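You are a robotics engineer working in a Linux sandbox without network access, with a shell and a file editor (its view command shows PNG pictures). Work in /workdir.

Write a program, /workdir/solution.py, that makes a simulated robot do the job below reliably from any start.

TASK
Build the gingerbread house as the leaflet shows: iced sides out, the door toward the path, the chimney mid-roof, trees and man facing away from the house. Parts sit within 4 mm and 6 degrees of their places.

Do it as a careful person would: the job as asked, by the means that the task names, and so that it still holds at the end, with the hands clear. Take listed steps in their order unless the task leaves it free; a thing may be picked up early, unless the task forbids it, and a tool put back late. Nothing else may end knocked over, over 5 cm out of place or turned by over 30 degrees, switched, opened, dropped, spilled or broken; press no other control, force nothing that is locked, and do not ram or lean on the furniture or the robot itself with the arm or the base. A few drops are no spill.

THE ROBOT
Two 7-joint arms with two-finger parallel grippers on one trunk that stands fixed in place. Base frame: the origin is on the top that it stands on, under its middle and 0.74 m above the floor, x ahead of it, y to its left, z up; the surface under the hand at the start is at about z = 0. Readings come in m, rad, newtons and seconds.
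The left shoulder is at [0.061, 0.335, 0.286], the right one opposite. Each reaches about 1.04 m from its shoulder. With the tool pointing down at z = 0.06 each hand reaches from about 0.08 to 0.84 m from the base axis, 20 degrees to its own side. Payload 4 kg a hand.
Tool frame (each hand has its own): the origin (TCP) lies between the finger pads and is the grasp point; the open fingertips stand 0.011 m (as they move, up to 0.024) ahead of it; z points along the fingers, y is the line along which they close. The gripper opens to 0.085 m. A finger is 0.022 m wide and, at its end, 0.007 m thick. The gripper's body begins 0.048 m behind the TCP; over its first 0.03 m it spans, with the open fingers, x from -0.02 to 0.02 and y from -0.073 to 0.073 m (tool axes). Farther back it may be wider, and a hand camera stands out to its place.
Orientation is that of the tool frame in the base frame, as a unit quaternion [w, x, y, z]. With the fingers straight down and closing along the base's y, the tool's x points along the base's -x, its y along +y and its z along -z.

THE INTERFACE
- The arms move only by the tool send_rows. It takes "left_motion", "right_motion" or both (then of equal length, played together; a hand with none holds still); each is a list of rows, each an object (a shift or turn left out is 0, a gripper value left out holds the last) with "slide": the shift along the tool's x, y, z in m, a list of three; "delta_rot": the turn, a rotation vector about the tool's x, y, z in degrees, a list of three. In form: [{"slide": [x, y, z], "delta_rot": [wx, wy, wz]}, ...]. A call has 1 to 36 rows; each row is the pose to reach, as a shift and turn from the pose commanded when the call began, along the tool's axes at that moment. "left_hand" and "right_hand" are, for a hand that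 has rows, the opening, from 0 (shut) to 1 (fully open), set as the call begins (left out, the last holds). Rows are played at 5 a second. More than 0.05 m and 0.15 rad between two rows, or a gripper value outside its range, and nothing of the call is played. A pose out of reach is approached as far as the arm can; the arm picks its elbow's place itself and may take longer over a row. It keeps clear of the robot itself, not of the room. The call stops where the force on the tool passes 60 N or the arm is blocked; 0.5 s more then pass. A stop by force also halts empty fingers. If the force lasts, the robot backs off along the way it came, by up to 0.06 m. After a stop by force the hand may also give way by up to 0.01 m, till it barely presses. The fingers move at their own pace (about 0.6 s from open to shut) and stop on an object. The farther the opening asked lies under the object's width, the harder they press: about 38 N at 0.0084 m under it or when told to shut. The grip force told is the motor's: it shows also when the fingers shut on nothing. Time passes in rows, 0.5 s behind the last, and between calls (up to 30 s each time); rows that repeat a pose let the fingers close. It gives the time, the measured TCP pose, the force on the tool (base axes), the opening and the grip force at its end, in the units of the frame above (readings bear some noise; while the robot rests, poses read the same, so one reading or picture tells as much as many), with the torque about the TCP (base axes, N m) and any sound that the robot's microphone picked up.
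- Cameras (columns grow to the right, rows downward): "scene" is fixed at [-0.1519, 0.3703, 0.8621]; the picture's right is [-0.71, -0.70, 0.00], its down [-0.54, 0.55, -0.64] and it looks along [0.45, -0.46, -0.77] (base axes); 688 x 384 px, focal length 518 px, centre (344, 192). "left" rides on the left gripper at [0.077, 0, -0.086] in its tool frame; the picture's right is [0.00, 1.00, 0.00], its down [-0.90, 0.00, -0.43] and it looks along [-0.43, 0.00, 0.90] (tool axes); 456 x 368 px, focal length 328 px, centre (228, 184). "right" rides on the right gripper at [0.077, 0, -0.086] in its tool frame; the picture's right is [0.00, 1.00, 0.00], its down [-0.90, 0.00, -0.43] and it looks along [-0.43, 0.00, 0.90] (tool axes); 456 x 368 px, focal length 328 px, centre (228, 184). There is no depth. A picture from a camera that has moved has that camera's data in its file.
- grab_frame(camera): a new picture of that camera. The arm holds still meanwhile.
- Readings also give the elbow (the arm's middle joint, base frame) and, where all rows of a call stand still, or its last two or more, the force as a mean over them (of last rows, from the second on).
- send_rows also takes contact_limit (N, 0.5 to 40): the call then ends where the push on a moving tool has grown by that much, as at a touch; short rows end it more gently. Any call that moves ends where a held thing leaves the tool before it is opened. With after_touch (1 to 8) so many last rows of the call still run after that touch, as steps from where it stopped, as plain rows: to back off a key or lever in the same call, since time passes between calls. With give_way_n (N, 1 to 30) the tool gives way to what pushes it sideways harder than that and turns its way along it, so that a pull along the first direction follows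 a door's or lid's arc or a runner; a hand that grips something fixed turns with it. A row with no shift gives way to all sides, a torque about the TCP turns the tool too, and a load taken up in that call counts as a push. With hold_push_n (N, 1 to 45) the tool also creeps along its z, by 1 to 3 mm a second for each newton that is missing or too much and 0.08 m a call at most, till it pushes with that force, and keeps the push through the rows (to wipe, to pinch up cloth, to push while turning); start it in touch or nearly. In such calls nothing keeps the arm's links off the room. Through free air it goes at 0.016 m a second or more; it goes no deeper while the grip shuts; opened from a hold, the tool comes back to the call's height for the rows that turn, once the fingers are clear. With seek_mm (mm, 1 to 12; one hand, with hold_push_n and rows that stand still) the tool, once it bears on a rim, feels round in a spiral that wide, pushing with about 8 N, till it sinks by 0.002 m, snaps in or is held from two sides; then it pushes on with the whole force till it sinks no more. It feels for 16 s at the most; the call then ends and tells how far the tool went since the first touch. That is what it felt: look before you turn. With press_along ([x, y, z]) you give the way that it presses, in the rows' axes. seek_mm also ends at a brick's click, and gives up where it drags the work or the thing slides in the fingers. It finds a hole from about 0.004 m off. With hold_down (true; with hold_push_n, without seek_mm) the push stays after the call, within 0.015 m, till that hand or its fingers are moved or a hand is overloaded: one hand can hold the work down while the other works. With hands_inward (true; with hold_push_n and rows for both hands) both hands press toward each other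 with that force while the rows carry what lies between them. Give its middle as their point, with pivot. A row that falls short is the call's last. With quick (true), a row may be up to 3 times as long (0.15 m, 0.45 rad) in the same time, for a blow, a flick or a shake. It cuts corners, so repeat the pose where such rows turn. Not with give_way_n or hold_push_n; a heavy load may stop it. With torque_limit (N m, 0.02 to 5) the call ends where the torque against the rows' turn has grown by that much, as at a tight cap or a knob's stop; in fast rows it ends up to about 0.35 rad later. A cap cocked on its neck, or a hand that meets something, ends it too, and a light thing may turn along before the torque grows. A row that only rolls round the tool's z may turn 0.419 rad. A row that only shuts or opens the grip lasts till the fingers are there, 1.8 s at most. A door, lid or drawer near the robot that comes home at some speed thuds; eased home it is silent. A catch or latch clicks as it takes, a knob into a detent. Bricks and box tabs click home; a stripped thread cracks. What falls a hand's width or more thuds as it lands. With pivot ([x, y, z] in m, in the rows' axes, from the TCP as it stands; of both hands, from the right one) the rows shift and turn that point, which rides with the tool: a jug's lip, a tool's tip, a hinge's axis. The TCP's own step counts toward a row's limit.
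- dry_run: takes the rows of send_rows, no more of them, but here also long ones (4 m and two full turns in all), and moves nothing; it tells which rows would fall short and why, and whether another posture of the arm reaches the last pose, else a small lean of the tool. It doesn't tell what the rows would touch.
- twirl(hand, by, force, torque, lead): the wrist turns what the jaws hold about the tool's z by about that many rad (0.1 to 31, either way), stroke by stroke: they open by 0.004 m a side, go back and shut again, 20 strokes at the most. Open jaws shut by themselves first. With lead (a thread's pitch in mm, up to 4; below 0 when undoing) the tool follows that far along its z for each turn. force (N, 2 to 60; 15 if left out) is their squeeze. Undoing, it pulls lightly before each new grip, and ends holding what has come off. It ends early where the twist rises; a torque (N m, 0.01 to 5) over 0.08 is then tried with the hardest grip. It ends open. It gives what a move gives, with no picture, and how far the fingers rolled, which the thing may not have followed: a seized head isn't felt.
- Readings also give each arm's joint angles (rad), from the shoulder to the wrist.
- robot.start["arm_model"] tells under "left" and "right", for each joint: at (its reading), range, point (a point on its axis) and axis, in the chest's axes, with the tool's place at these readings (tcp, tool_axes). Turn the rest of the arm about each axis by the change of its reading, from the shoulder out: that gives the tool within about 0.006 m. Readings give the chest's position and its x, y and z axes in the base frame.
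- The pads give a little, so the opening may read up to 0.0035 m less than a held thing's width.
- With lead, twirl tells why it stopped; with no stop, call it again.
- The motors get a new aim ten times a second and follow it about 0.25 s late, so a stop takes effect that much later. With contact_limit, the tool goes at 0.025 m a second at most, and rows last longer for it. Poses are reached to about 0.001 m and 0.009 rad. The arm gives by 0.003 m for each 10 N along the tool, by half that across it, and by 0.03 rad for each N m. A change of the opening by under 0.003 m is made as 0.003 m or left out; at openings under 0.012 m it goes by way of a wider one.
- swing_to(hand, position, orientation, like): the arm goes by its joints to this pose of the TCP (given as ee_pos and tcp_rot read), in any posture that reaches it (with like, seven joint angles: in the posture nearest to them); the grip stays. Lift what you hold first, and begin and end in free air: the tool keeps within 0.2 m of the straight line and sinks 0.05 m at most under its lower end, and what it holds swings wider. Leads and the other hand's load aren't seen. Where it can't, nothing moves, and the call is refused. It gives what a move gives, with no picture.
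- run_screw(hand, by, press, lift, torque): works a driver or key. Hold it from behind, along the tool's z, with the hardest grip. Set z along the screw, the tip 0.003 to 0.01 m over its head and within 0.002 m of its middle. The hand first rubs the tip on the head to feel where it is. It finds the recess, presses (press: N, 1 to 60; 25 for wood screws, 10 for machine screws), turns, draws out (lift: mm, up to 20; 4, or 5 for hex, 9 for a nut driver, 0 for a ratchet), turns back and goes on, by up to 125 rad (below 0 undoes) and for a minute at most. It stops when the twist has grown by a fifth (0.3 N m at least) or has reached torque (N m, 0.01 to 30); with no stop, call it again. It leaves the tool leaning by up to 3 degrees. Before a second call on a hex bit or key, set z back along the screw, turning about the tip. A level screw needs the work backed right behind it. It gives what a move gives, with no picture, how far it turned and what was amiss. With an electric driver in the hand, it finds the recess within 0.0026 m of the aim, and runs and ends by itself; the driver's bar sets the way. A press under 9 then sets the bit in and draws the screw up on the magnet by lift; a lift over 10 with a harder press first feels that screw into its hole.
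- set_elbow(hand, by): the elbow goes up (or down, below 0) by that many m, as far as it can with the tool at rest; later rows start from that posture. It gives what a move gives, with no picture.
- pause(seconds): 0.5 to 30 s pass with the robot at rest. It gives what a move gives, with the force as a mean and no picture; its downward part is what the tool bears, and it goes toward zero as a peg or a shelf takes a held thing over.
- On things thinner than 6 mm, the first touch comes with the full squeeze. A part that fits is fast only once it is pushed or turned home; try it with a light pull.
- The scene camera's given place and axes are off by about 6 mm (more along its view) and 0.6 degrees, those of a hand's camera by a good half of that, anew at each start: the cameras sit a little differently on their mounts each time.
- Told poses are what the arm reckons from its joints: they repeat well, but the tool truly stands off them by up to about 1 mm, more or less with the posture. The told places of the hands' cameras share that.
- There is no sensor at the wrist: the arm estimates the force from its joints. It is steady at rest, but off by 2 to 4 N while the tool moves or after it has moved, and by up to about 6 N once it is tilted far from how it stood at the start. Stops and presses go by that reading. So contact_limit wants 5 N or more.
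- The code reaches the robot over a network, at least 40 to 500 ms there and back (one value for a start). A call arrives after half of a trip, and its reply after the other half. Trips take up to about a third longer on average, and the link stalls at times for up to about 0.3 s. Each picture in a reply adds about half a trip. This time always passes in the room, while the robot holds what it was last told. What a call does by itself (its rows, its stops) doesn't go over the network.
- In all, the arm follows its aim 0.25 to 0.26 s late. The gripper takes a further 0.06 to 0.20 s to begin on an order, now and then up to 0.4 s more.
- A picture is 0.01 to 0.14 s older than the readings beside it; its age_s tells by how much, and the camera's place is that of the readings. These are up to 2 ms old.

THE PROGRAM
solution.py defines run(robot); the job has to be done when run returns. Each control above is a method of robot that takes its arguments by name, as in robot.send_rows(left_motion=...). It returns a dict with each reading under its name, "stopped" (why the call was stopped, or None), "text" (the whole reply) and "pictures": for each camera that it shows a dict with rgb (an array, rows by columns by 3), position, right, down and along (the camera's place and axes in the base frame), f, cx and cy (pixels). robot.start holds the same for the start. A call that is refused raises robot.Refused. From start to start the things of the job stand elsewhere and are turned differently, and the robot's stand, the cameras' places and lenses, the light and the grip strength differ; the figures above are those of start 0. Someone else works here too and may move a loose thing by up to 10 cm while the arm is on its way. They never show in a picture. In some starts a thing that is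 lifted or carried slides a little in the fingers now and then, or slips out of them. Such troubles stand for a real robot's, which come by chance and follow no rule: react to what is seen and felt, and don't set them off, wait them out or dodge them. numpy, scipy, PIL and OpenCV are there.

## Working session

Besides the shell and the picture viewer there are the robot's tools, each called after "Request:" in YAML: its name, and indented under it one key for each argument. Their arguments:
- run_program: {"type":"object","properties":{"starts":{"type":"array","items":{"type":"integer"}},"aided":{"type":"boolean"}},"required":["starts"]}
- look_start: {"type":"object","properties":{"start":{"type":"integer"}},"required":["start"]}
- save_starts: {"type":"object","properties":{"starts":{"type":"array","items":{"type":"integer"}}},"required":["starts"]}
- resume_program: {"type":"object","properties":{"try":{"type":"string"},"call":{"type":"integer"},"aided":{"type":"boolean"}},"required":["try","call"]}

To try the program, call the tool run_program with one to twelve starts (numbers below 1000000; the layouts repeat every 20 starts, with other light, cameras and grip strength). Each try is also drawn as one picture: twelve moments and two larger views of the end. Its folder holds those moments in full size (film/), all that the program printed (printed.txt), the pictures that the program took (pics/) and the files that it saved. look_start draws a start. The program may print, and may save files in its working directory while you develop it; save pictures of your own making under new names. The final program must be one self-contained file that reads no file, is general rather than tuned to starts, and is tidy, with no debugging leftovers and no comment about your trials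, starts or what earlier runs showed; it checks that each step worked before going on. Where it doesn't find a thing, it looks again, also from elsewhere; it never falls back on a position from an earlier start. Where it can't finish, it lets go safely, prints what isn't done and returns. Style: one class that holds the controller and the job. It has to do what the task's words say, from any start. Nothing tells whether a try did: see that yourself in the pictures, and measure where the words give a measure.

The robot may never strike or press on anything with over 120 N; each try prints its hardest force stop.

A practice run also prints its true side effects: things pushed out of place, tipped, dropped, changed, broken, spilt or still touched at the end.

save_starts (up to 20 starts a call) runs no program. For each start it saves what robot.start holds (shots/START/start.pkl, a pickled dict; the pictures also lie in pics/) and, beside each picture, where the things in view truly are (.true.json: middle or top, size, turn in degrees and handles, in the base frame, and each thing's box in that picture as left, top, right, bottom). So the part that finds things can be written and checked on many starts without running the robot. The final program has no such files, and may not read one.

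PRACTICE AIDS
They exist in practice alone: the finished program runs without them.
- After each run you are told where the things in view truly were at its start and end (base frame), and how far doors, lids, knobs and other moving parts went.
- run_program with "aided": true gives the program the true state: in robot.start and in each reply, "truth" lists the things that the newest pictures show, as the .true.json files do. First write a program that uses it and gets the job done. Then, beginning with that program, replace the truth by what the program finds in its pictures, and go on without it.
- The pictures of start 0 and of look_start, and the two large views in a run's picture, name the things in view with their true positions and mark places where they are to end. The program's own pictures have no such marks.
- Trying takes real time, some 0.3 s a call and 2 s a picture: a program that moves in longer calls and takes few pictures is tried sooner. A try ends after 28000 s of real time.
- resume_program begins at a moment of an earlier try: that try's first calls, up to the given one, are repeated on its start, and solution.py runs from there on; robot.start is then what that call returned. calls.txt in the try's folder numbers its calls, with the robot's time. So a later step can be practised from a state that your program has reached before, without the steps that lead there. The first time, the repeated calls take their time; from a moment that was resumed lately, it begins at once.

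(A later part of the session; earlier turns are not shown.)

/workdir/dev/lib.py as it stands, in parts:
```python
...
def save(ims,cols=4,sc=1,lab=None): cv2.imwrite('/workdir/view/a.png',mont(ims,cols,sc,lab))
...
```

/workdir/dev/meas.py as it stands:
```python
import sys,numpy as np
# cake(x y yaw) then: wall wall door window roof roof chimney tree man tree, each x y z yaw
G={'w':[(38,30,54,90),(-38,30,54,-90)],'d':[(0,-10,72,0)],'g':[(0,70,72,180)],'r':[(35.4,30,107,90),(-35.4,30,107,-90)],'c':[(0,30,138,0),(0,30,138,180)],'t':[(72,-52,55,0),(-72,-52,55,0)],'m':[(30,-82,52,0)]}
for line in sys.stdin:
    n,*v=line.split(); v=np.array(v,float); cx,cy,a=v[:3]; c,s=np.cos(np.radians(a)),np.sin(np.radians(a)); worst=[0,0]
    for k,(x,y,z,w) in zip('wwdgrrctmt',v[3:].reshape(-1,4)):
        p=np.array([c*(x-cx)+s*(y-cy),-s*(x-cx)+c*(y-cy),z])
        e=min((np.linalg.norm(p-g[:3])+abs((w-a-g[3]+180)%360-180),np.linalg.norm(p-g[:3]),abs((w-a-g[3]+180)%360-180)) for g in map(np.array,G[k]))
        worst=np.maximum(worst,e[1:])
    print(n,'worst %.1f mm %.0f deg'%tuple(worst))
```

View /workdir/view/m257.png

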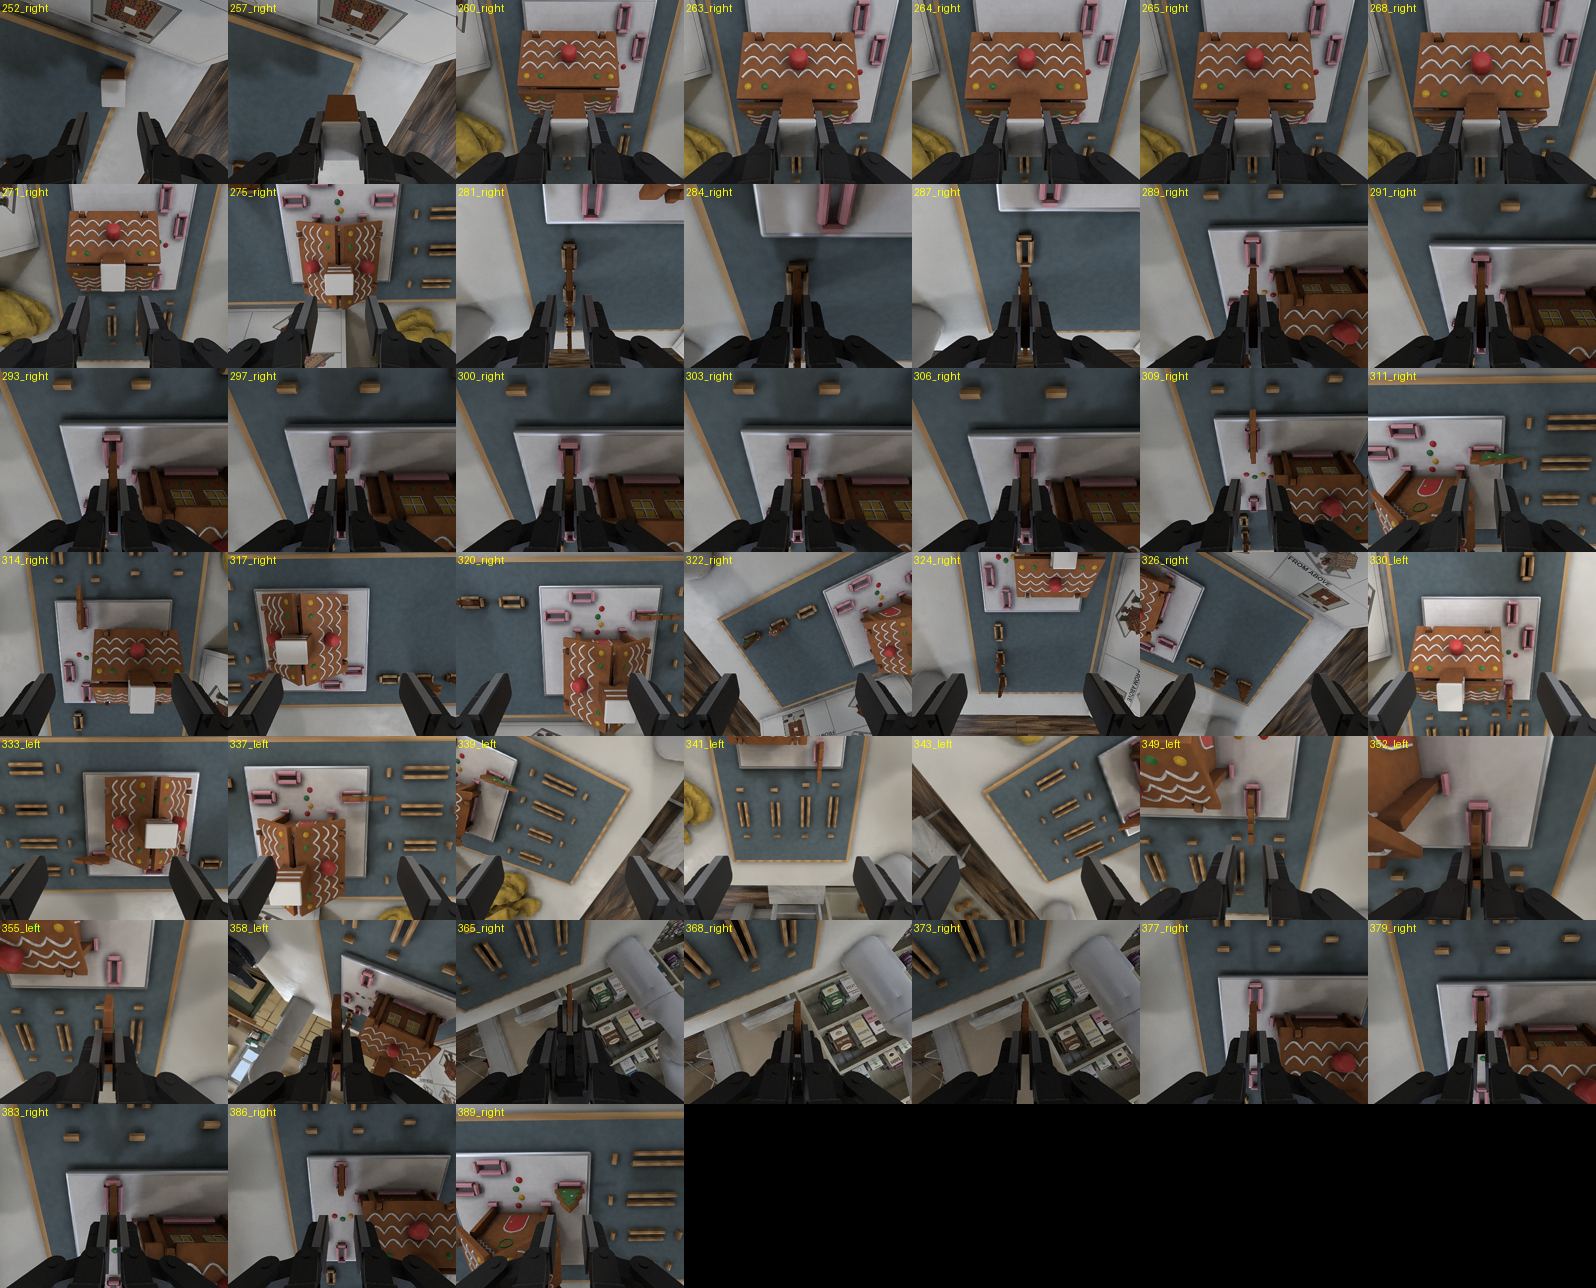

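Request:
run_program:
  starts: [260,261,262,263,264,265,266,267,268,269]

```text
start 260: the program ran to its end; ended at 623 s after 313 calls; force stops 0; side effects: none; picture: runs/048_start260/film.png
truly, at the start (base frame, m): cake board middle [0.309, 0.02, 0.022], turned -91.0 degrees; gingerbread wall middle [0.224, 0.212, 0.044], turned -91.0 degrees; gingerbread wall middle [0.284, 0.21, 0.044], turned -91.0 degrees; gingerbread door gable middle [0.349, 0.214, 0.062], turned -91.0 degrees; gingerbread window gable middle [0.419, 0.212, 0.062], turned -91.0 degrees; gingerbread roof middle [0.309, -0.17, 0.023], turned -91.0 degrees; gingerbread roof middle [0.409, -0.173, 0.023], turned -91.0 degrees; gingerbread chimney middle [0.343, -0.302, 0.033], turned -28.0 degrees; gingerbread tree middle [0.231, -0.124, 0.045], turned -91.0 degrees; gingerbread man middle [0.23, -0.191, 0.042], turned -91.0 degrees; gingerbread tree middle [0.228, -0.258, 0.045], turned -91.0 degrees; leaflet middle [0.598, -0.169, 0.133], turned -88.0 degrees; yellow t-shirt middle [0.624, 0.186, 0.035], its own corners (two of the hem, then the upper outer ends) [[0.648, 0.126, 0.001], [0.601, 0.177, 0.001], [0.635, 0.292, 0.001], [0.663, 0.21, 0.001]], the middle of its top edge [0.645, 0.202, 0.077], 17% lying open; parts board middle [0.314, 0.02, 0.011], turned -91.0 degrees
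truly, at the end (base frame, m): cake board middle [0.309, 0.019, 0.022], turned -91.0 degrees; gingerbread wall middle [0.341, 0.057, 0.054], turned 179.0 degrees; gingerbread wall middle [0.339, -0.019, 0.054], turned -1.0 degrees; gingerbread door gable middle [0.3, 0.02, 0.072], turned -91.0 degrees; gingerbread window gable middle [0.38, 0.018, 0.072], turned 89.0 degrees; gingerbread roof middle [0.341, 0.055, 0.107], turned 179.0 degrees; gingerbread roof middle [0.339, -0.016, 0.107], turned -1.0 degrees; gingerbread chimney middle [0.34, 0.019, 0.138], turned 89.0 degrees; gingerbread tree middle [0.259, 0.092, 0.055], turned -91.0 degrees; gingerbread man middle [0.227, -0.01, 0.052], turned -91.0 degrees; gingerbread tree middle [0.255, -0.052, 0.055], turned -91.0 degrees
The gingerbread house is built.

start 261: the program ran to its end; ended at 616 s after 324 calls; force stops 0; side effects: none; picture: runs/048_start261/film.png
truly, at the start (base frame, m): cake board middle [0.299, 0.028, 0.022], turned -93.0 degrees; gingerbread wall middle [0.22, 0.223, 0.044], turned -93.0 degrees; gingerbread wall middle [0.28, 0.219, 0.044], turned -93.0 degrees; gingerbread door gable middle [0.345, 0.22, 0.062], turned -93.0 degrees; gingerbread window gable middle [0.415, 0.216, 0.062], turned -93.0 degrees; gingerbread roof middle [0.282, -0.151, 0.023], turned 107.0 degrees; gingerbread roof middle [0.392, -0.168, 0.023], turned -93.0 degrees; gingerbread chimney middle [0.398, -0.294, 0.033], turned 57.0 degrees; gingerbread tree middle [0.216, -0.112, 0.045], turned -93.0 degrees; gingerbread man middle [0.212, -0.179, 0.042], turned -93.0 degrees; gingerbread tree middle [0.208, -0.247, 0.045], turned -93.0 degrees; leaflet middle [0.602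, -0.139, 0.133], turned -92.0 degrees; yellow t-shirt middle [0.624, 0.186, 0.035], its own corners (two of the hem, then the upper outer ends) [[0.648, 0.126, 0.001], [0.601, 0.177, 0.001], [0.635, 0.292, 0.001], [0.663, 0.21, 0.001]], the middle of its top edge [0.645, 0.202, 0.077], 17% lying open; parts board middle [0.304, 0.028, 0.011], turned -93.0 degrees
truly, at the end (base frame, m): cake board middle [0.298, 0.028, 0.022], turned -93.0 degrees; gingerbread wall middle [0.326, -0.011, 0.054], turned -3.0 degrees; gingerbread wall middle [0.33, 0.064, 0.054], turned 177.0 degrees; gingerbread door gable middle [0.288, 0.029, 0.072], turned -93.0 degrees; gingerbread window gable middle [0.368, 0.024, 0.072], turned 87.0 degrees; gingerbread roof middle [0.33, 0.062, 0.107], turned 177.0 degrees; gingerbread roof middle [0.326, -0.009, 0.107], turned -3.0 degrees; gingerbread chimney middle [0.328, 0.026, 0.138], turned 87.0 degrees; gingerbread tree middle [0.25, 0.102, 0.055], turned -93.0 degrees; gingerbread man middle [0.214, 0.003, 0.052], turned -93.0 degrees; gingerbread tree middle [0.242, -0.041, 0.055], turned -94.0 degrees
The gingerbread house is built.

start 262: the program ran to its end; ended at 764 s after 388 calls; force stops 0; side effects: none; picture: runs/048_start262/film.png
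truly, at the start (base frame, m): cake board middle [0.335, 0.015, 0.022], turned 178.0 degrees; gingerbread wall middle [0.233, 0.214, 0.044], turned -91.0 degrees; gingerbread wall middle [0.293, 0.213, 0.044], turned -91.0 degrees; gingerbread door gable middle [0.358, 0.218, 0.062], turned -91.0 degrees; gingerbread window gable middle [0.428, 0.217, 0.062], turned -91.0 degrees; gingerbread roof middle [0.323, -0.167, 0.023], turned -91.0 degrees; gingerbread roof middle [0.423, -0.168, 0.023], turned -91.0 degrees; gingerbread chimney middle [0.286, -0.302, 0.033], turned 169.0 degrees; gingerbread tree middle [0.245, -0.121, 0.045], turned -91.0 degrees; gingerbread man middle [0.244, -0.188, 0.042], turned -91.0 degrees; gingerbread tree middle [0.244, -0.256, 0.045], turned -91.0 degrees; leaflet middle [0.6, -0.175, 0.133], turned -90.0 degrees; yellow t-shirt middle [0.624, 0.186, 0.035], its own corners (two of the hem, then the upper outer ends) [[0.648, 0.126, 0.001], [0.601, 0.177, 0.001], [0.635, 0.292, 0.001], [0.663, 0.211, 0.001]], the middle of its top edge [0.645, 0.202, 0.077], 17% lying open; parts board middle [0.326, 0.023, 0.011], turned -91.0 degrees
truly, at the end (base frame, m): cake board middle [0.335, 0.015, 0.022], turned 178.0 degrees; gingerbread wall middle [0.372, -0.017, 0.054], turned 88.0 degrees; gingerbread wall middle [0.296, -0.014, 0.054], turned -92.0 degrees; gingerbread door gable middle [0.336, 0.024, 0.072], turned 178.0 degrees; gingerbread window gable middle [0.333, -0.056, 0.072], turned -2.0 degrees; gingerbread roof middle [0.299, -0.014, 0.107], turned -92.0 degrees; gingerbread roof middle [0.37, -0.017, 0.107], turned 88.0 degrees; gingerbread chimney middle [0.334, -0.017, 0.138], turned -2.0 degrees; gingerbread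 tree middle [0.41, 0.064, 0.055], turned 178.0 degrees; gingerbread man middle [0.308, 0.098, 0.052], turned 177.0 degrees; gingerbread tree middle [0.266, 0.07, 0.055], turned 177.0 degrees
Looking again: the roof slipped out of the right hand.
Looking again: the chimney slipped out of the right hand.
The gingerbread house is built.

start 263: the program ran to its end; ended at 563 s after 303 calls; force stops 0; side effects: none; picture: runs/048_start263/film.png
truly, at the start (base frame, m): cake board middle [0.326, 0.035, 0.022], turned -91.0 degrees; gingerbread wall middle [0.301, 0.225, 0.044], turned -91.0 degrees; gingerbread door gable middle [0.366, 0.229, 0.062], turned -91.0 degrees; gingerbread window gable middle [0.436, 0.227, 0.062], turned -91.0 degrees; gingerbread roof middle [0.325, -0.155, 0.023], turned -91.0 degrees; gingerbread roof middle [0.425, -0.158, 0.023], turned -91.0 degrees; gingerbread chimney middle [0.308, -0.272, 0.033], turned -1.0 degrees; gingerbread tree middle [0.248, -0.108, 0.045], turned -91.0 degrees; gingerbread man middle [0.246, -0.175, 0.042], turned -91.0 degrees; gingerbread tree middle [0.244, -0.243, 0.045], turned -91.0 degrees; yellow t-shirt middle [0.624, 0.186, 0.035], its own corners (two of the hem, then the upper outer ends) [[0.648, 0.126, 0.001], [0.601, 0.177, 0.001], [0.635, 0.292, 0.001], [0.663, 0.21, 0.001]], the middle of its top edge [0.645, 0.202, 0.077], 17% lying open; leaflet middle [0.6, -0.175, 0.133], turned -90.0 degrees; parts board middle [0.331, 0.035, 0.011], turned -91.0 degrees
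truly, at the end (base frame, m): cake board middle [0.326, 0.035, 0.022], turned -91.0 degrees; gingerbread wall middle [0.357, 0.072, 0.054], turned 179.0 degrees; gingerbread wall middle [0.355, -0.004, 0.054], turned -1.0 degrees; gingerbread door gable middle [0.317, 0.035, 0.072], turned -92.0 degrees; gingerbread window gable middle [0.396, 0.033, 0.072], turned 88.0 degrees; gingerbread roof middle [0.358, 0.069, 0.107], turned 178.0 degrees; gingerbread roof middle [0.354, -0.002, 0.107], turned -2.0 degrees; gingerbread chimney middle [0.356, 0.034, 0.138], turned 88.0 degrees; gingerbread tree middle [0.276, 0.109, 0.055], turned -92.0 degrees; gingerbread man middle [0.243, 0.006, 0.052], turned -91.0 degrees; gingerbread tree middle [0.273, -0.035, 0.055], turned -92.0 degrees
The gingerbread house is built.

start 264: the program ran to its end; ended at 577 s after 310 calls; force stops 0; side effects: none; picture: runs/048_start264/film.png
truly, at the start (base frame, m): cake board middle [0.322, 0.021, 0.022], turned -89.0 degrees; gingerbread wall middle [0.23, 0.21, 0.044], turned -89.0 degrees; gingerbread wall middle [0.29, 0.211, 0.044], turned -89.0 degrees; gingerbread door gable middle [0.355, 0.217, 0.062], turned -89.0 degrees; gingerbread window gable middle [0.425, 0.218, 0.062], turned -89.0 degrees; gingerbread roof middle [0.329, -0.169, 0.023], turned -89.0 degrees; gingerbread roof middle [0.429, -0.167, 0.023], turned -89.0 degrees; gingerbread chimney middle [0.282, -0.337, 0.015], turned 90.0 degrees; gingerbread tree middle [0.25, -0.125, 0.045], turned -89.0 degrees; gingerbread man middle [0.251, -0.192, 0.042], turned -89.0 degrees; gingerbread tree middle [0.252, -0.26, 0.045], turned -89.0 degrees; leaflet middle [0.6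, -0.175, 0.133], turned -90.0 degrees; yellow t-shirt middle [0.624, 0.186, 0.035], its own corners (two of the hem, then the upper outer ends) [[0.648, 0.126, 0.001], [0.601, 0.177, 0.001], [0.635, 0.292, 0.001], [0.663, 0.211, 0.001]], the middle of its top edge [0.645, 0.202, 0.077], 17% lying open; parts board middle [0.327, 0.021, 0.011], turned -89.0 degrees
truly, at the end (base frame, m): cake board middle [0.323, 0.021, 0.022], turned -89.0 degrees; gingerbread wall middle [0.353, -0.016, 0.054], turned 1.0 degrees; gingerbread wall middle [0.352, 0.06, 0.054], turned -179.0 degrees; gingerbread door gable middle [0.312, 0.021, 0.072], turned -89.0 degrees; gingerbread window gable middle [0.392, 0.023, 0.072], turned 91.0 degrees; gingerbread roof middle [0.352, 0.057, 0.107], turned -179.0 degrees; gingerbread roof middle [0.354, -0.014, 0.107], turned 1.0 degrees; gingerbread chimney middle [0.353, 0.022, 0.138], turned 91.0 degrees; gingerbread tree middle [0.27, 0.093, 0.055], turned -89.0 degrees; gingerbread man middle [0.24, -0.011, 0.052], turned -89.0 degrees; gingerbread tree middle [0.271, -0.052, 0.055], turned -89.0 degrees
The gingerbread house is built.

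start 265: the program ran to its end; ended at 549 s after 303 calls; force stops 0; side effects: none; picture: runs/048_start265/film.png
truly, at the start (base frame, m): cake board middle [0.326, 0.006, 0.022], turned -91.0 degrees; gingerbread wall middle [0.24, 0.197, 0.044], turned -91.0 degrees; gingerbread wall middle [0.3, 0.196, 0.044], turned -91.0 degrees; gingerbread door gable middle [0.365, 0.2, 0.062], turned -91.0 degrees; gingerbread window gable middle [0.435, 0.198, 0.062], turned -91.0 degrees; gingerbread roof middle [0.326, -0.185, 0.023], turned -91.0 degrees; gingerbread roof middle [0.426, -0.187, 0.023], turned -91.0 degrees; gingerbread chimney middle [0.284, -0.305, 0.033], turned 61.0 degrees; gingerbread tree middle [0.248, -0.138, 0.045], turned -91.0 degrees; gingerbread man middle [0.247, -0.205, 0.042], turned -91.0 degrees; gingerbread tree middle [0.246, -0.273, 0.045], turned -91.0 degrees; leaflet middle [0.6, -0.175, 0.133], turned -90.0 degrees; yellow t-shirt middle [0.624, 0.186, 0.035], its own corners (two of the hem, then the upper outer ends) [[0.648, 0.126, 0.001], [0.601, 0.177, 0.001], [0.635, 0.292, 0.001], [0.663, 0.21, 0.001]], the middle of its top edge [0.645, 0.202, 0.077], 17% lying open; parts board middle [0.331, 0.005, 0.011], turned -91.0 degrees
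truly, at the end (base frame, m): cake board middle [0.326, 0.005, 0.022], turned -91.0 degrees; gingerbread wall middle [0.357, 0.043, 0.054], turned 179.0 degrees; gingerbread wall middle [0.355, -0.033, 0.054], turned -1.0 degrees; gingerbread door gable middle [0.316, 0.006, 0.072], turned -91.0 degrees; gingerbread window gable middle [0.396, 0.005, 0.072], turned 88.0 degrees; gingerbread roof middle [0.357, 0.041, 0.107], turned 179.0 degrees; gingerbread roof middle [0.356, -0.03, 0.107], turned -1.0 degrees; gingerbread chimney middle [0.356, 0.006, 0.138], turned 89.0 degrees; gingerbread tree middle [0.276, 0.079, 0.055], turned -91.0 degrees; gingerbread man middle [0.244, -0.023, 0.052], turned -91.0 degrees; gingerbread tree middle [0.273, -0.065, 0.055], turned -91.0 degrees
The gingerbread house is built.

start 266: the program ran to its end; ended at 716 s after 368 calls; force stops 0; side effects: none; picture: runs/048_start266/film.png
truly, at the start (base frame, m): cake board middle [0.319, 0.002, 0.022], turned -90.0 degrees; gingerbread wall middle [0.23, 0.192, 0.044], turned -90.0 degrees; gingerbread wall middle [0.29, 0.192, 0.044], turned -90.0 degrees; gingerbread door gable middle [0.355, 0.197, 0.062], turned -90.0 degrees; gingerbread window gable middle [0.425, 0.196, 0.062], turned -90.0 degrees; gingerbread roof middle [0.322, -0.188, 0.023], turned -90.0 degrees; gingerbread roof middle [0.422, -0.189, 0.023], turned -90.0 degrees; gingerbread chimney middle [0.438, -0.299, 0.033], turned 62.0 degrees; gingerbread tree middle [0.243, -0.143, 0.045], turned -90.0 degrees; gingerbread man middle [0.243, -0.21, 0.042], turned -90.0 degrees; gingerbread tree middle [0.242, -0.278, 0.045], turned -90.0 degrees; leaflet middle [0.595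, -0.157, 0.133], turned -88.0 degrees; parts board middle [0.324, 0.002, 0.011], turned -90.0 degrees; yellow t-shirt middle [0.624, 0.186, 0.035], its own corners (two of the hem, then the upper outer ends) [[0.648, 0.126, 0.001], [0.601, 0.177, 0.001], [0.635, 0.292, 0.001], [0.663, 0.21, 0.001]], the middle of its top edge [0.645, 0.202, 0.077], 17% lying open
truly, at the end (base frame, m): cake board middle [0.319, 0.002, 0.022], turned -90.0 degrees; gingerbread wall middle [0.349, 0.039, 0.054], turned -180.0 degrees; gingerbread wall middle [0.349, -0.036, 0.054], turned 0.0 degrees; gingerbread door gable middle [0.31, 0.002, 0.072], turned -90.0 degrees; gingerbread window gable middle [0.389, 0.002, 0.072], turned 90.0 degrees; gingerbread roof middle [0.35, 0.037, 0.107], turned 180.0 degrees; gingerbread roof middle [0.35, -0.034, 0.107], turned 0.0 degrees; gingerbread chimney middle [0.35, 0.002, 0.138], turned -90.0 degrees; gingerbread tree middle [0.268, 0.073, 0.055], turned -90.0 degrees; gingerbread man middle [0.237, -0.029, 0.052], turned -91.0 degrees; gingerbread tree middle [0.267, -0.069, 0.055], turned -91.0 degrees
Looking again: the window gable slipped out of the left hand.
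The gingerbread house is built.

start 267: the program ran to its end; ended at 637 s after 334 calls; force stops 0; side effects: none; picture: runs/048_start267/film.png
truly, at the start (base frame, m): cake board middle [0.36, 0.042, 0.022], turned -6.0 degrees; gingerbread wall middle [0.228, 0.221, 0.044], turned -90.0 degrees; gingerbread wall middle [0.288, 0.221, 0.044], turned -90.0 degrees; gingerbread door gable middle [0.353, 0.227, 0.062], turned -90.0 degrees; gingerbread window gable middle [0.423, 0.227, 0.062], turned -90.0 degrees; gingerbread roof middle [0.325, -0.158, 0.023], turned -90.0 degrees; gingerbread roof middle [0.434, -0.184, 0.023], turned -92.0 degrees; gingerbread chimney middle [0.452, -0.29, 0.033], turned -177.0 degrees; gingerbread tree middle [0.245, -0.114, 0.045], turned -90.0 degrees; gingerbread man middle [0.246, -0.181, 0.042], turned -90.0 degrees; gingerbread tree middle [0.246, -0.249, 0.045], turned -90.0 degrees; leaflet middle [0.6, -0.175, 0.133], turned -90.0 degrees; yellow t-shirt middle [0.624, 0.186, 0.035], its own corners (two of the hem, then the upper outer ends) [[0.648, 0.126, 0.001], [0.601, 0.177, 0.001], [0.635, 0.292, 0.001], [0.663, 0.211, 0.001]], the middle of its top edge [0.645, 0.202, 0.077], 17% lying open; parts board middle [0.324, 0.032, 0.011], turned -90.0 degrees
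truly, at the end (base frame, m): cake board middle [0.361, 0.042, 0.022], turned -6.0 degrees; gingerbread wall middle [0.402, 0.068, 0.054], turned 84.0 degrees; gingerbread wall middle [0.326, 0.076, 0.054], turned -96.0 degrees; gingerbread door gable middle [0.36, 0.032, 0.072], turned -6.0 degrees; gingerbread window gable middle [0.369, 0.112, 0.072], turned 174.0 degrees; gingerbread roof middle [0.4, 0.068, 0.107], turned 84.0 degrees; gingerbread roof middle [0.329, 0.075, 0.107], turned -96.0 degrees; gingerbread chimney middle [0.365, 0.073, 0.138], turned 174.0 degrees; gingerbread tree middle [0.284, -0.003, 0.055], turned -6.0 degrees; gingerbread man middle [0.382, -0.042, 0.052], turned -6.0 degrees; gingerbread tree middle [0.426, -0.017, 0.055], turned -6.0 degrees
The gingerbread house is built.

start 268: the program ran to its end; ended at 663 s after 346 calls; force stops 0; side effects: none; picture: runs/048_start268/film.png
truly, at the start (base frame, m): cake board middle [0.319, 0.044, 0.022], turned -90.0 degrees; gingerbread wall middle [0.289, 0.234, 0.044], turned -90.0 degrees; gingerbread door gable middle [0.354, 0.239, 0.062], turned -90.0 degrees; gingerbread window gable middle [0.424, 0.239, 0.062], turned -90.0 degrees; gingerbread roof middle [0.323, -0.146, 0.023], turned -90.0 degrees; gingerbread roof middle [0.423, -0.146, 0.023], turned -90.0 degrees; gingerbread chimney middle [0.455, -0.242, 0.033], turned 120.0 degrees; gingerbread tree middle [0.244, -0.101, 0.045], turned -90.0 degrees; gingerbread man middle [0.244, -0.168, 0.042], turned -90.0 degrees; gingerbread tree middle [0.244, -0.236, 0.045], turned -90.0 degrees; leaflet middle [0.586, -0.156, 0.133], turned -90.0 degrees; yellow t-shirt middle [0.624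, 0.186, 0.035], its own corners (two of the hem, then the upper outer ends) [[0.648, 0.126, 0.001], [0.601, 0.177, 0.001], [0.635, 0.292, 0.001], [0.663, 0.21, 0.001]], the middle of its top edge [0.645, 0.202, 0.077], 17% lying open; parts board middle [0.324, 0.044, 0.011], turned -90.0 degrees
truly, at the end (base frame, m): cake board middle [0.319, 0.043, 0.022], turned -90.0 degrees; gingerbread wall middle [0.348, 0.082, 0.054], turned -180.0 degrees; gingerbread wall middle [0.349, 0.006, 0.054], turned 0.0 degrees; gingerbread door gable middle [0.309, 0.043, 0.072], turned -90.0 degrees; gingerbread window gable middle [0.389, 0.044, 0.072], turned 90.0 degrees; gingerbread roof middle [0.349, 0.079, 0.107], turned -179.0 degrees; gingerbread roof middle [0.35, 0.008, 0.107], turned 1.0 degrees; gingerbread chimney middle [0.35, 0.044, 0.138], turned 91.0 degrees; gingerbread tree middle [0.267, 0.114, 0.055], turned -90.0 degrees; gingerbread man middle [0.236, 0.012, 0.052], turned -90.0 degrees; gingerbread tree middle [0.267, -0.029, 0.055], turned -90.0 degrees
Looking again: the roof slipped out of the right hand.
The gingerbread house is built.

start 269: the program ran to its end; ended at 717 s after 354 calls; force stops 0; side effects: none; picture: runs/048_start269/film.png
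truly, at the start (base frame, m): cake board middle [0.319, 0.013, 0.022], turned -89.0 degrees; gingerbread wall middle [0.227, 0.203, 0.044], turned -89.0 degrees; gingerbread wall middle [0.287, 0.203, 0.044], turned -89.0 degrees; gingerbread door gable middle [0.352, 0.209, 0.062], turned -89.0 degrees; gingerbread window gable middle [0.422, 0.209, 0.062], turned -89.0 degrees; gingerbread roof middle [0.325, -0.176, 0.023], turned -89.0 degrees; gingerbread roof middle [0.425, -0.176, 0.023], turned -89.0 degrees; gingerbread chimney middle [0.302, -0.269, 0.033], turned 57.0 degrees; gingerbread tree middle [0.245, -0.132, 0.045], turned -89.0 degrees; gingerbread man middle [0.246, -0.199, 0.042], turned -89.0 degrees; gingerbread tree middle [0.246, -0.267, 0.045], turned -89.0 degrees; leaflet middle [0.6, -0.175, 0.133], turned -90.0 degrees; yellow t-shirt middle [0.624, 0.186, 0.035], its own corners (two of the hem, then the upper outer ends) [[0.648, 0.126, 0.001], [0.601, 0.177, 0.001], [0.635, 0.292, 0.001], [0.663, 0.21, 0.001]], the middle of its top edge [0.645, 0.202, 0.077], 17% lying open; parts board middle [0.324, 0.014, 0.011], turned -89.0 degrees
truly, at the end (base frame, m): cake board middle [0.319, 0.013, 0.022], turned -89.0 degrees; gingerbread wall middle [0.349, 0.052, 0.054], turned -180.0 degrees; gingerbread wall middle [0.349, -0.024, 0.054], turned 0.0 degrees; gingerbread door gable middle [0.309, 0.014, 0.072], turned -90.0 degrees; gingerbread window gable middle [0.389, 0.014, 0.072], turned 90.0 degrees; gingerbread roof middle [0.35, 0.049, 0.107], turned 180.0 degrees; gingerbread roof middle [0.35, -0.022, 0.107], turned 0.0 degrees; gingerbread chimney middle [0.349, 0.014, 0.138], turned -90.0 degrees; gingerbread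 tree middle [0.267, 0.086, 0.055], turned -89.0 degrees; gingerbread man middle [0.237, -0.018, 0.052], turned -89.0 degrees; gingerbread tree middle [0.268, -0.058, 0.055], turned -90.0 degrees
Looking again: the left hand got no hold on the chimney.
The gingerbread house is built.
```

```bash
cd /workdir; md5sum solution.py dev/solution_v047.py runs/047_start250/solution.py runs/048_start269/solution.py; python dev/meas.py <<'E'
260 309 19 -91 341 57 54 179 339 -19 54 -1 300 20 72 -91 380 18 72 89 341 55 107 179 339 -16 107 -1 340 19 138 89 259 92 55 -91 227 -10 52 -91 255 -52 55 -91
261 298 28 -93 326 -11 54 -3 330 64 54 177 288 29 72 -93 368 24 72 87 330 62 107 177 326 -9 107 -3 328 26 138 87 250 102 55 -93 214 3 52 -93 242 -41 55 -94
262 335 15 178 372 -17 54 88 296 -14 54 -92 336 24 72 178 333 -56 72 -2 299 -14 107 -92 370 -17 107 88 334 -17 138 -2 410 64 55 178 308 98 52 177 266 70 55 177
263 326 35 -91 357 72 54 179 355 -4 54 -1 317 35 72 -92 396 33 72 88 358 69 107 178 354 -2 107 -2 356 34 138 88 276 109 55 -92 243 6 52 -91 273 -35 55 -92
264 323 21 -89 353 -16 54 1 352 60 54 -179 312 21 72 -89 392 23 72 91 352 57 107 -179 354 -14 107 1 353 22 138 91 270 93 55 -89 240 -11 52 -89 271 -52 55 -89
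265 326 5 -91 357 43 54 179 355 -33 54 -1 316 6 72 -91 396 5 72 88 357 41 107 179 356 -30 107 -1 356 6 138 89 276 79 55 -91 244 -23 52 -91 273 -65 55 -91
266 319 2 -90 349 39 54 -180 349 -36 54 0 310 2 72 -90 389 2 72 90 350 37 107 180 350 -34 107 0 350 2 138 -90 268 73 55 -90 237 -29 52 -91 267 -69 55 -91
267 361 42 -6 402 68 54 84 326 76 54 -96 360 32 72 -6 369 112 72 174 400 68 107 84 329 75 107 -96 365 73 138 174 284 -3 55 -6 382 -42 52 -6 426 -17 55 -6
268 319 43 -90 348 82 54 -180 349 6 54 0 309 43 72 -90 389 44 72 90 349 79 107 -179 350 8 107 1 350 44 138 91 267 114 55 -90 236 12 52 -90 267 -29 55 -90
269 319 13 -89 349 52 54 -180 349 -24 54 0 309 14 72 -90 389 14 72 90 350 49 107 180 350 -22 107 0 349 14 138 -90 267 86 55 -89 237 -18 52 -89 268 -58 55 -90
E
echo; grep -nE 'truth|open\(|pickle|imwrite|\.save\(|start [0-9]|TODO' solution.py; grep -n 'print(' solution.py; grep -n '^class \|^def run' solution.py; python -m pyflakes solution.py 2>&1 | head
python - <<'P'
from PIL import Image, ImageDraw
import glob,os
W,H=400,323
im=Image.new('RGB',(W*4,H*3))
for i,s in enumerate(range(260,270)):
    f=sorted(glob.glob(f'runs/048_start{s}/pics/*.png'))[-1]
    t=Image.open(f).convert('RGB').resize((W,H)); ImageDraw.Draw(t).text((2,2),f'{s} '+os.path.basename(f)[:-4],fill='yellow'); im.paste(t,(i%4*W,i//4*H))
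im.save('view/end048.png')
P
```

```text
e63538ce587bc63f1cc4f4f13acc6507  solution.py
e63538ce587bc63f1cc4f4f13acc6507  dev/solution_v047.py
e63538ce587bc63f1cc4f4f13acc6507  runs/047_start250/solution.py
e63538ce587bc63f1cc4f4f13acc6507  runs/048_start269/solution.py
260 worst 1.8 mm 0 deg
261 worst 0.9 mm 1 deg
262 worst 2.0 mm 1 deg
263 worst 1.8 mm 1 deg
264 worst 1.6 mm 0 deg
265 worst 1.5 mm 1 deg
266 worst 1.4 mm 1 deg
267 worst 1.4 mm 0 deg
268 worst 1.4 mm 1 deg
269 worst 2.3 mm 1 deg

1796:                print(f"Looking again: {reason}.")
1807:                print(f"The {hand.name} hand stays where it is: {reason}.")
1809:        print(f"Not in place: {', '.join(undone)}." if undone else "The gingerbread house is built.")
935:class Setback(Exception):
939:class HouseBuilder:
1812:def run(robot):
python3.13: No module named pyflakes
```

View /workdir/view/end048.png

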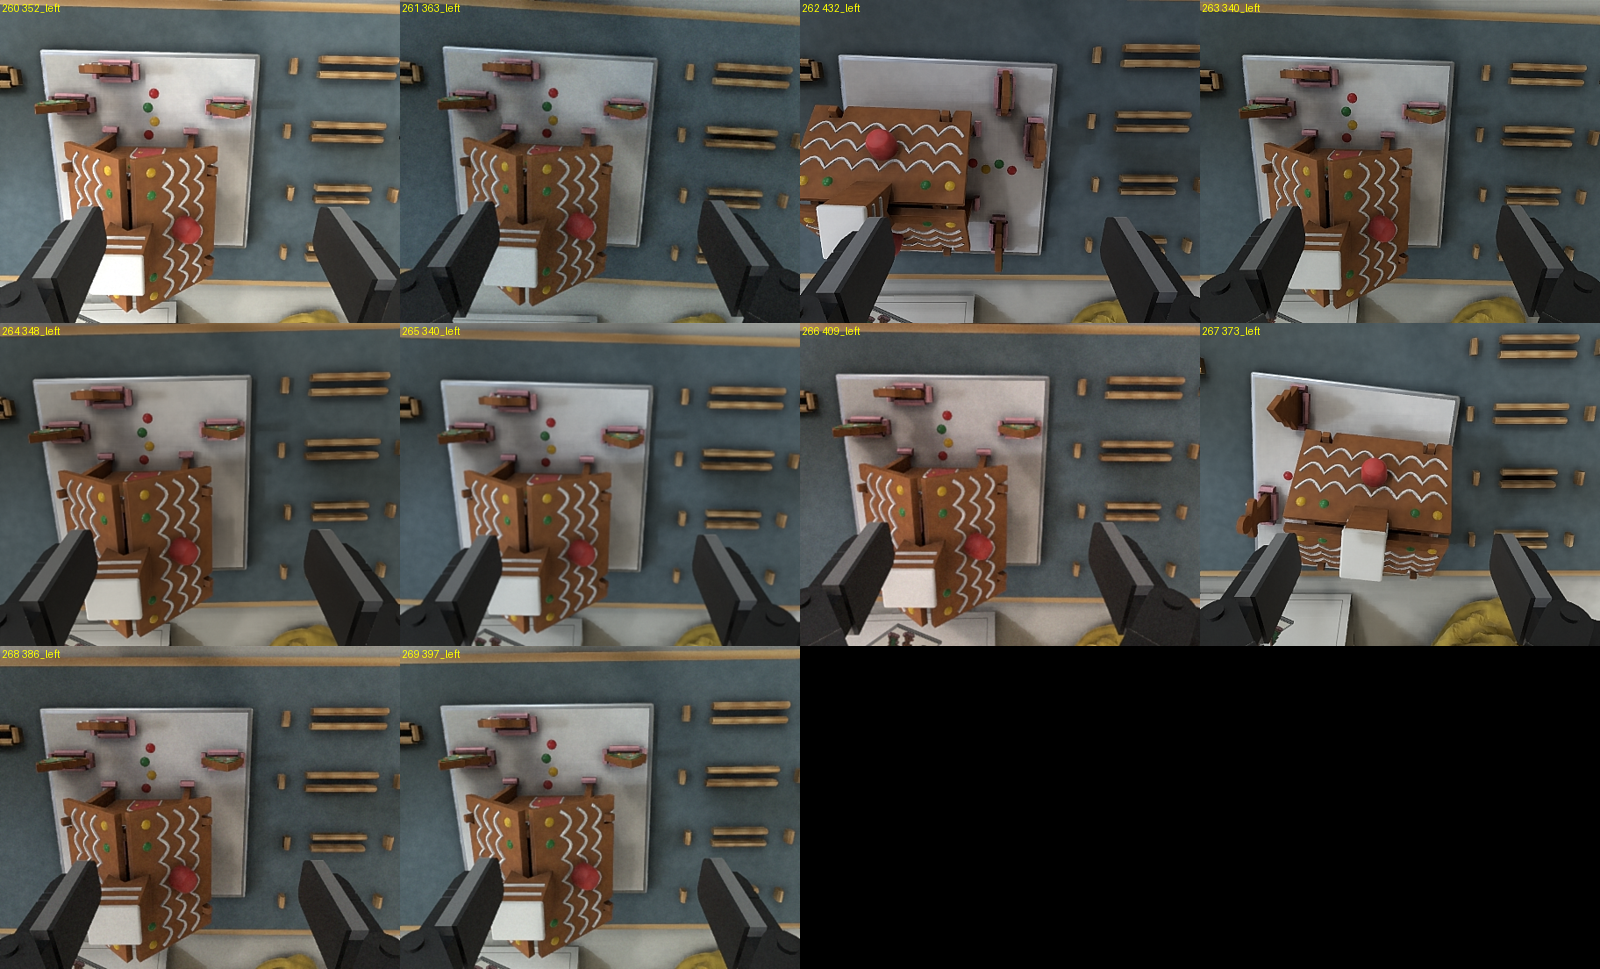

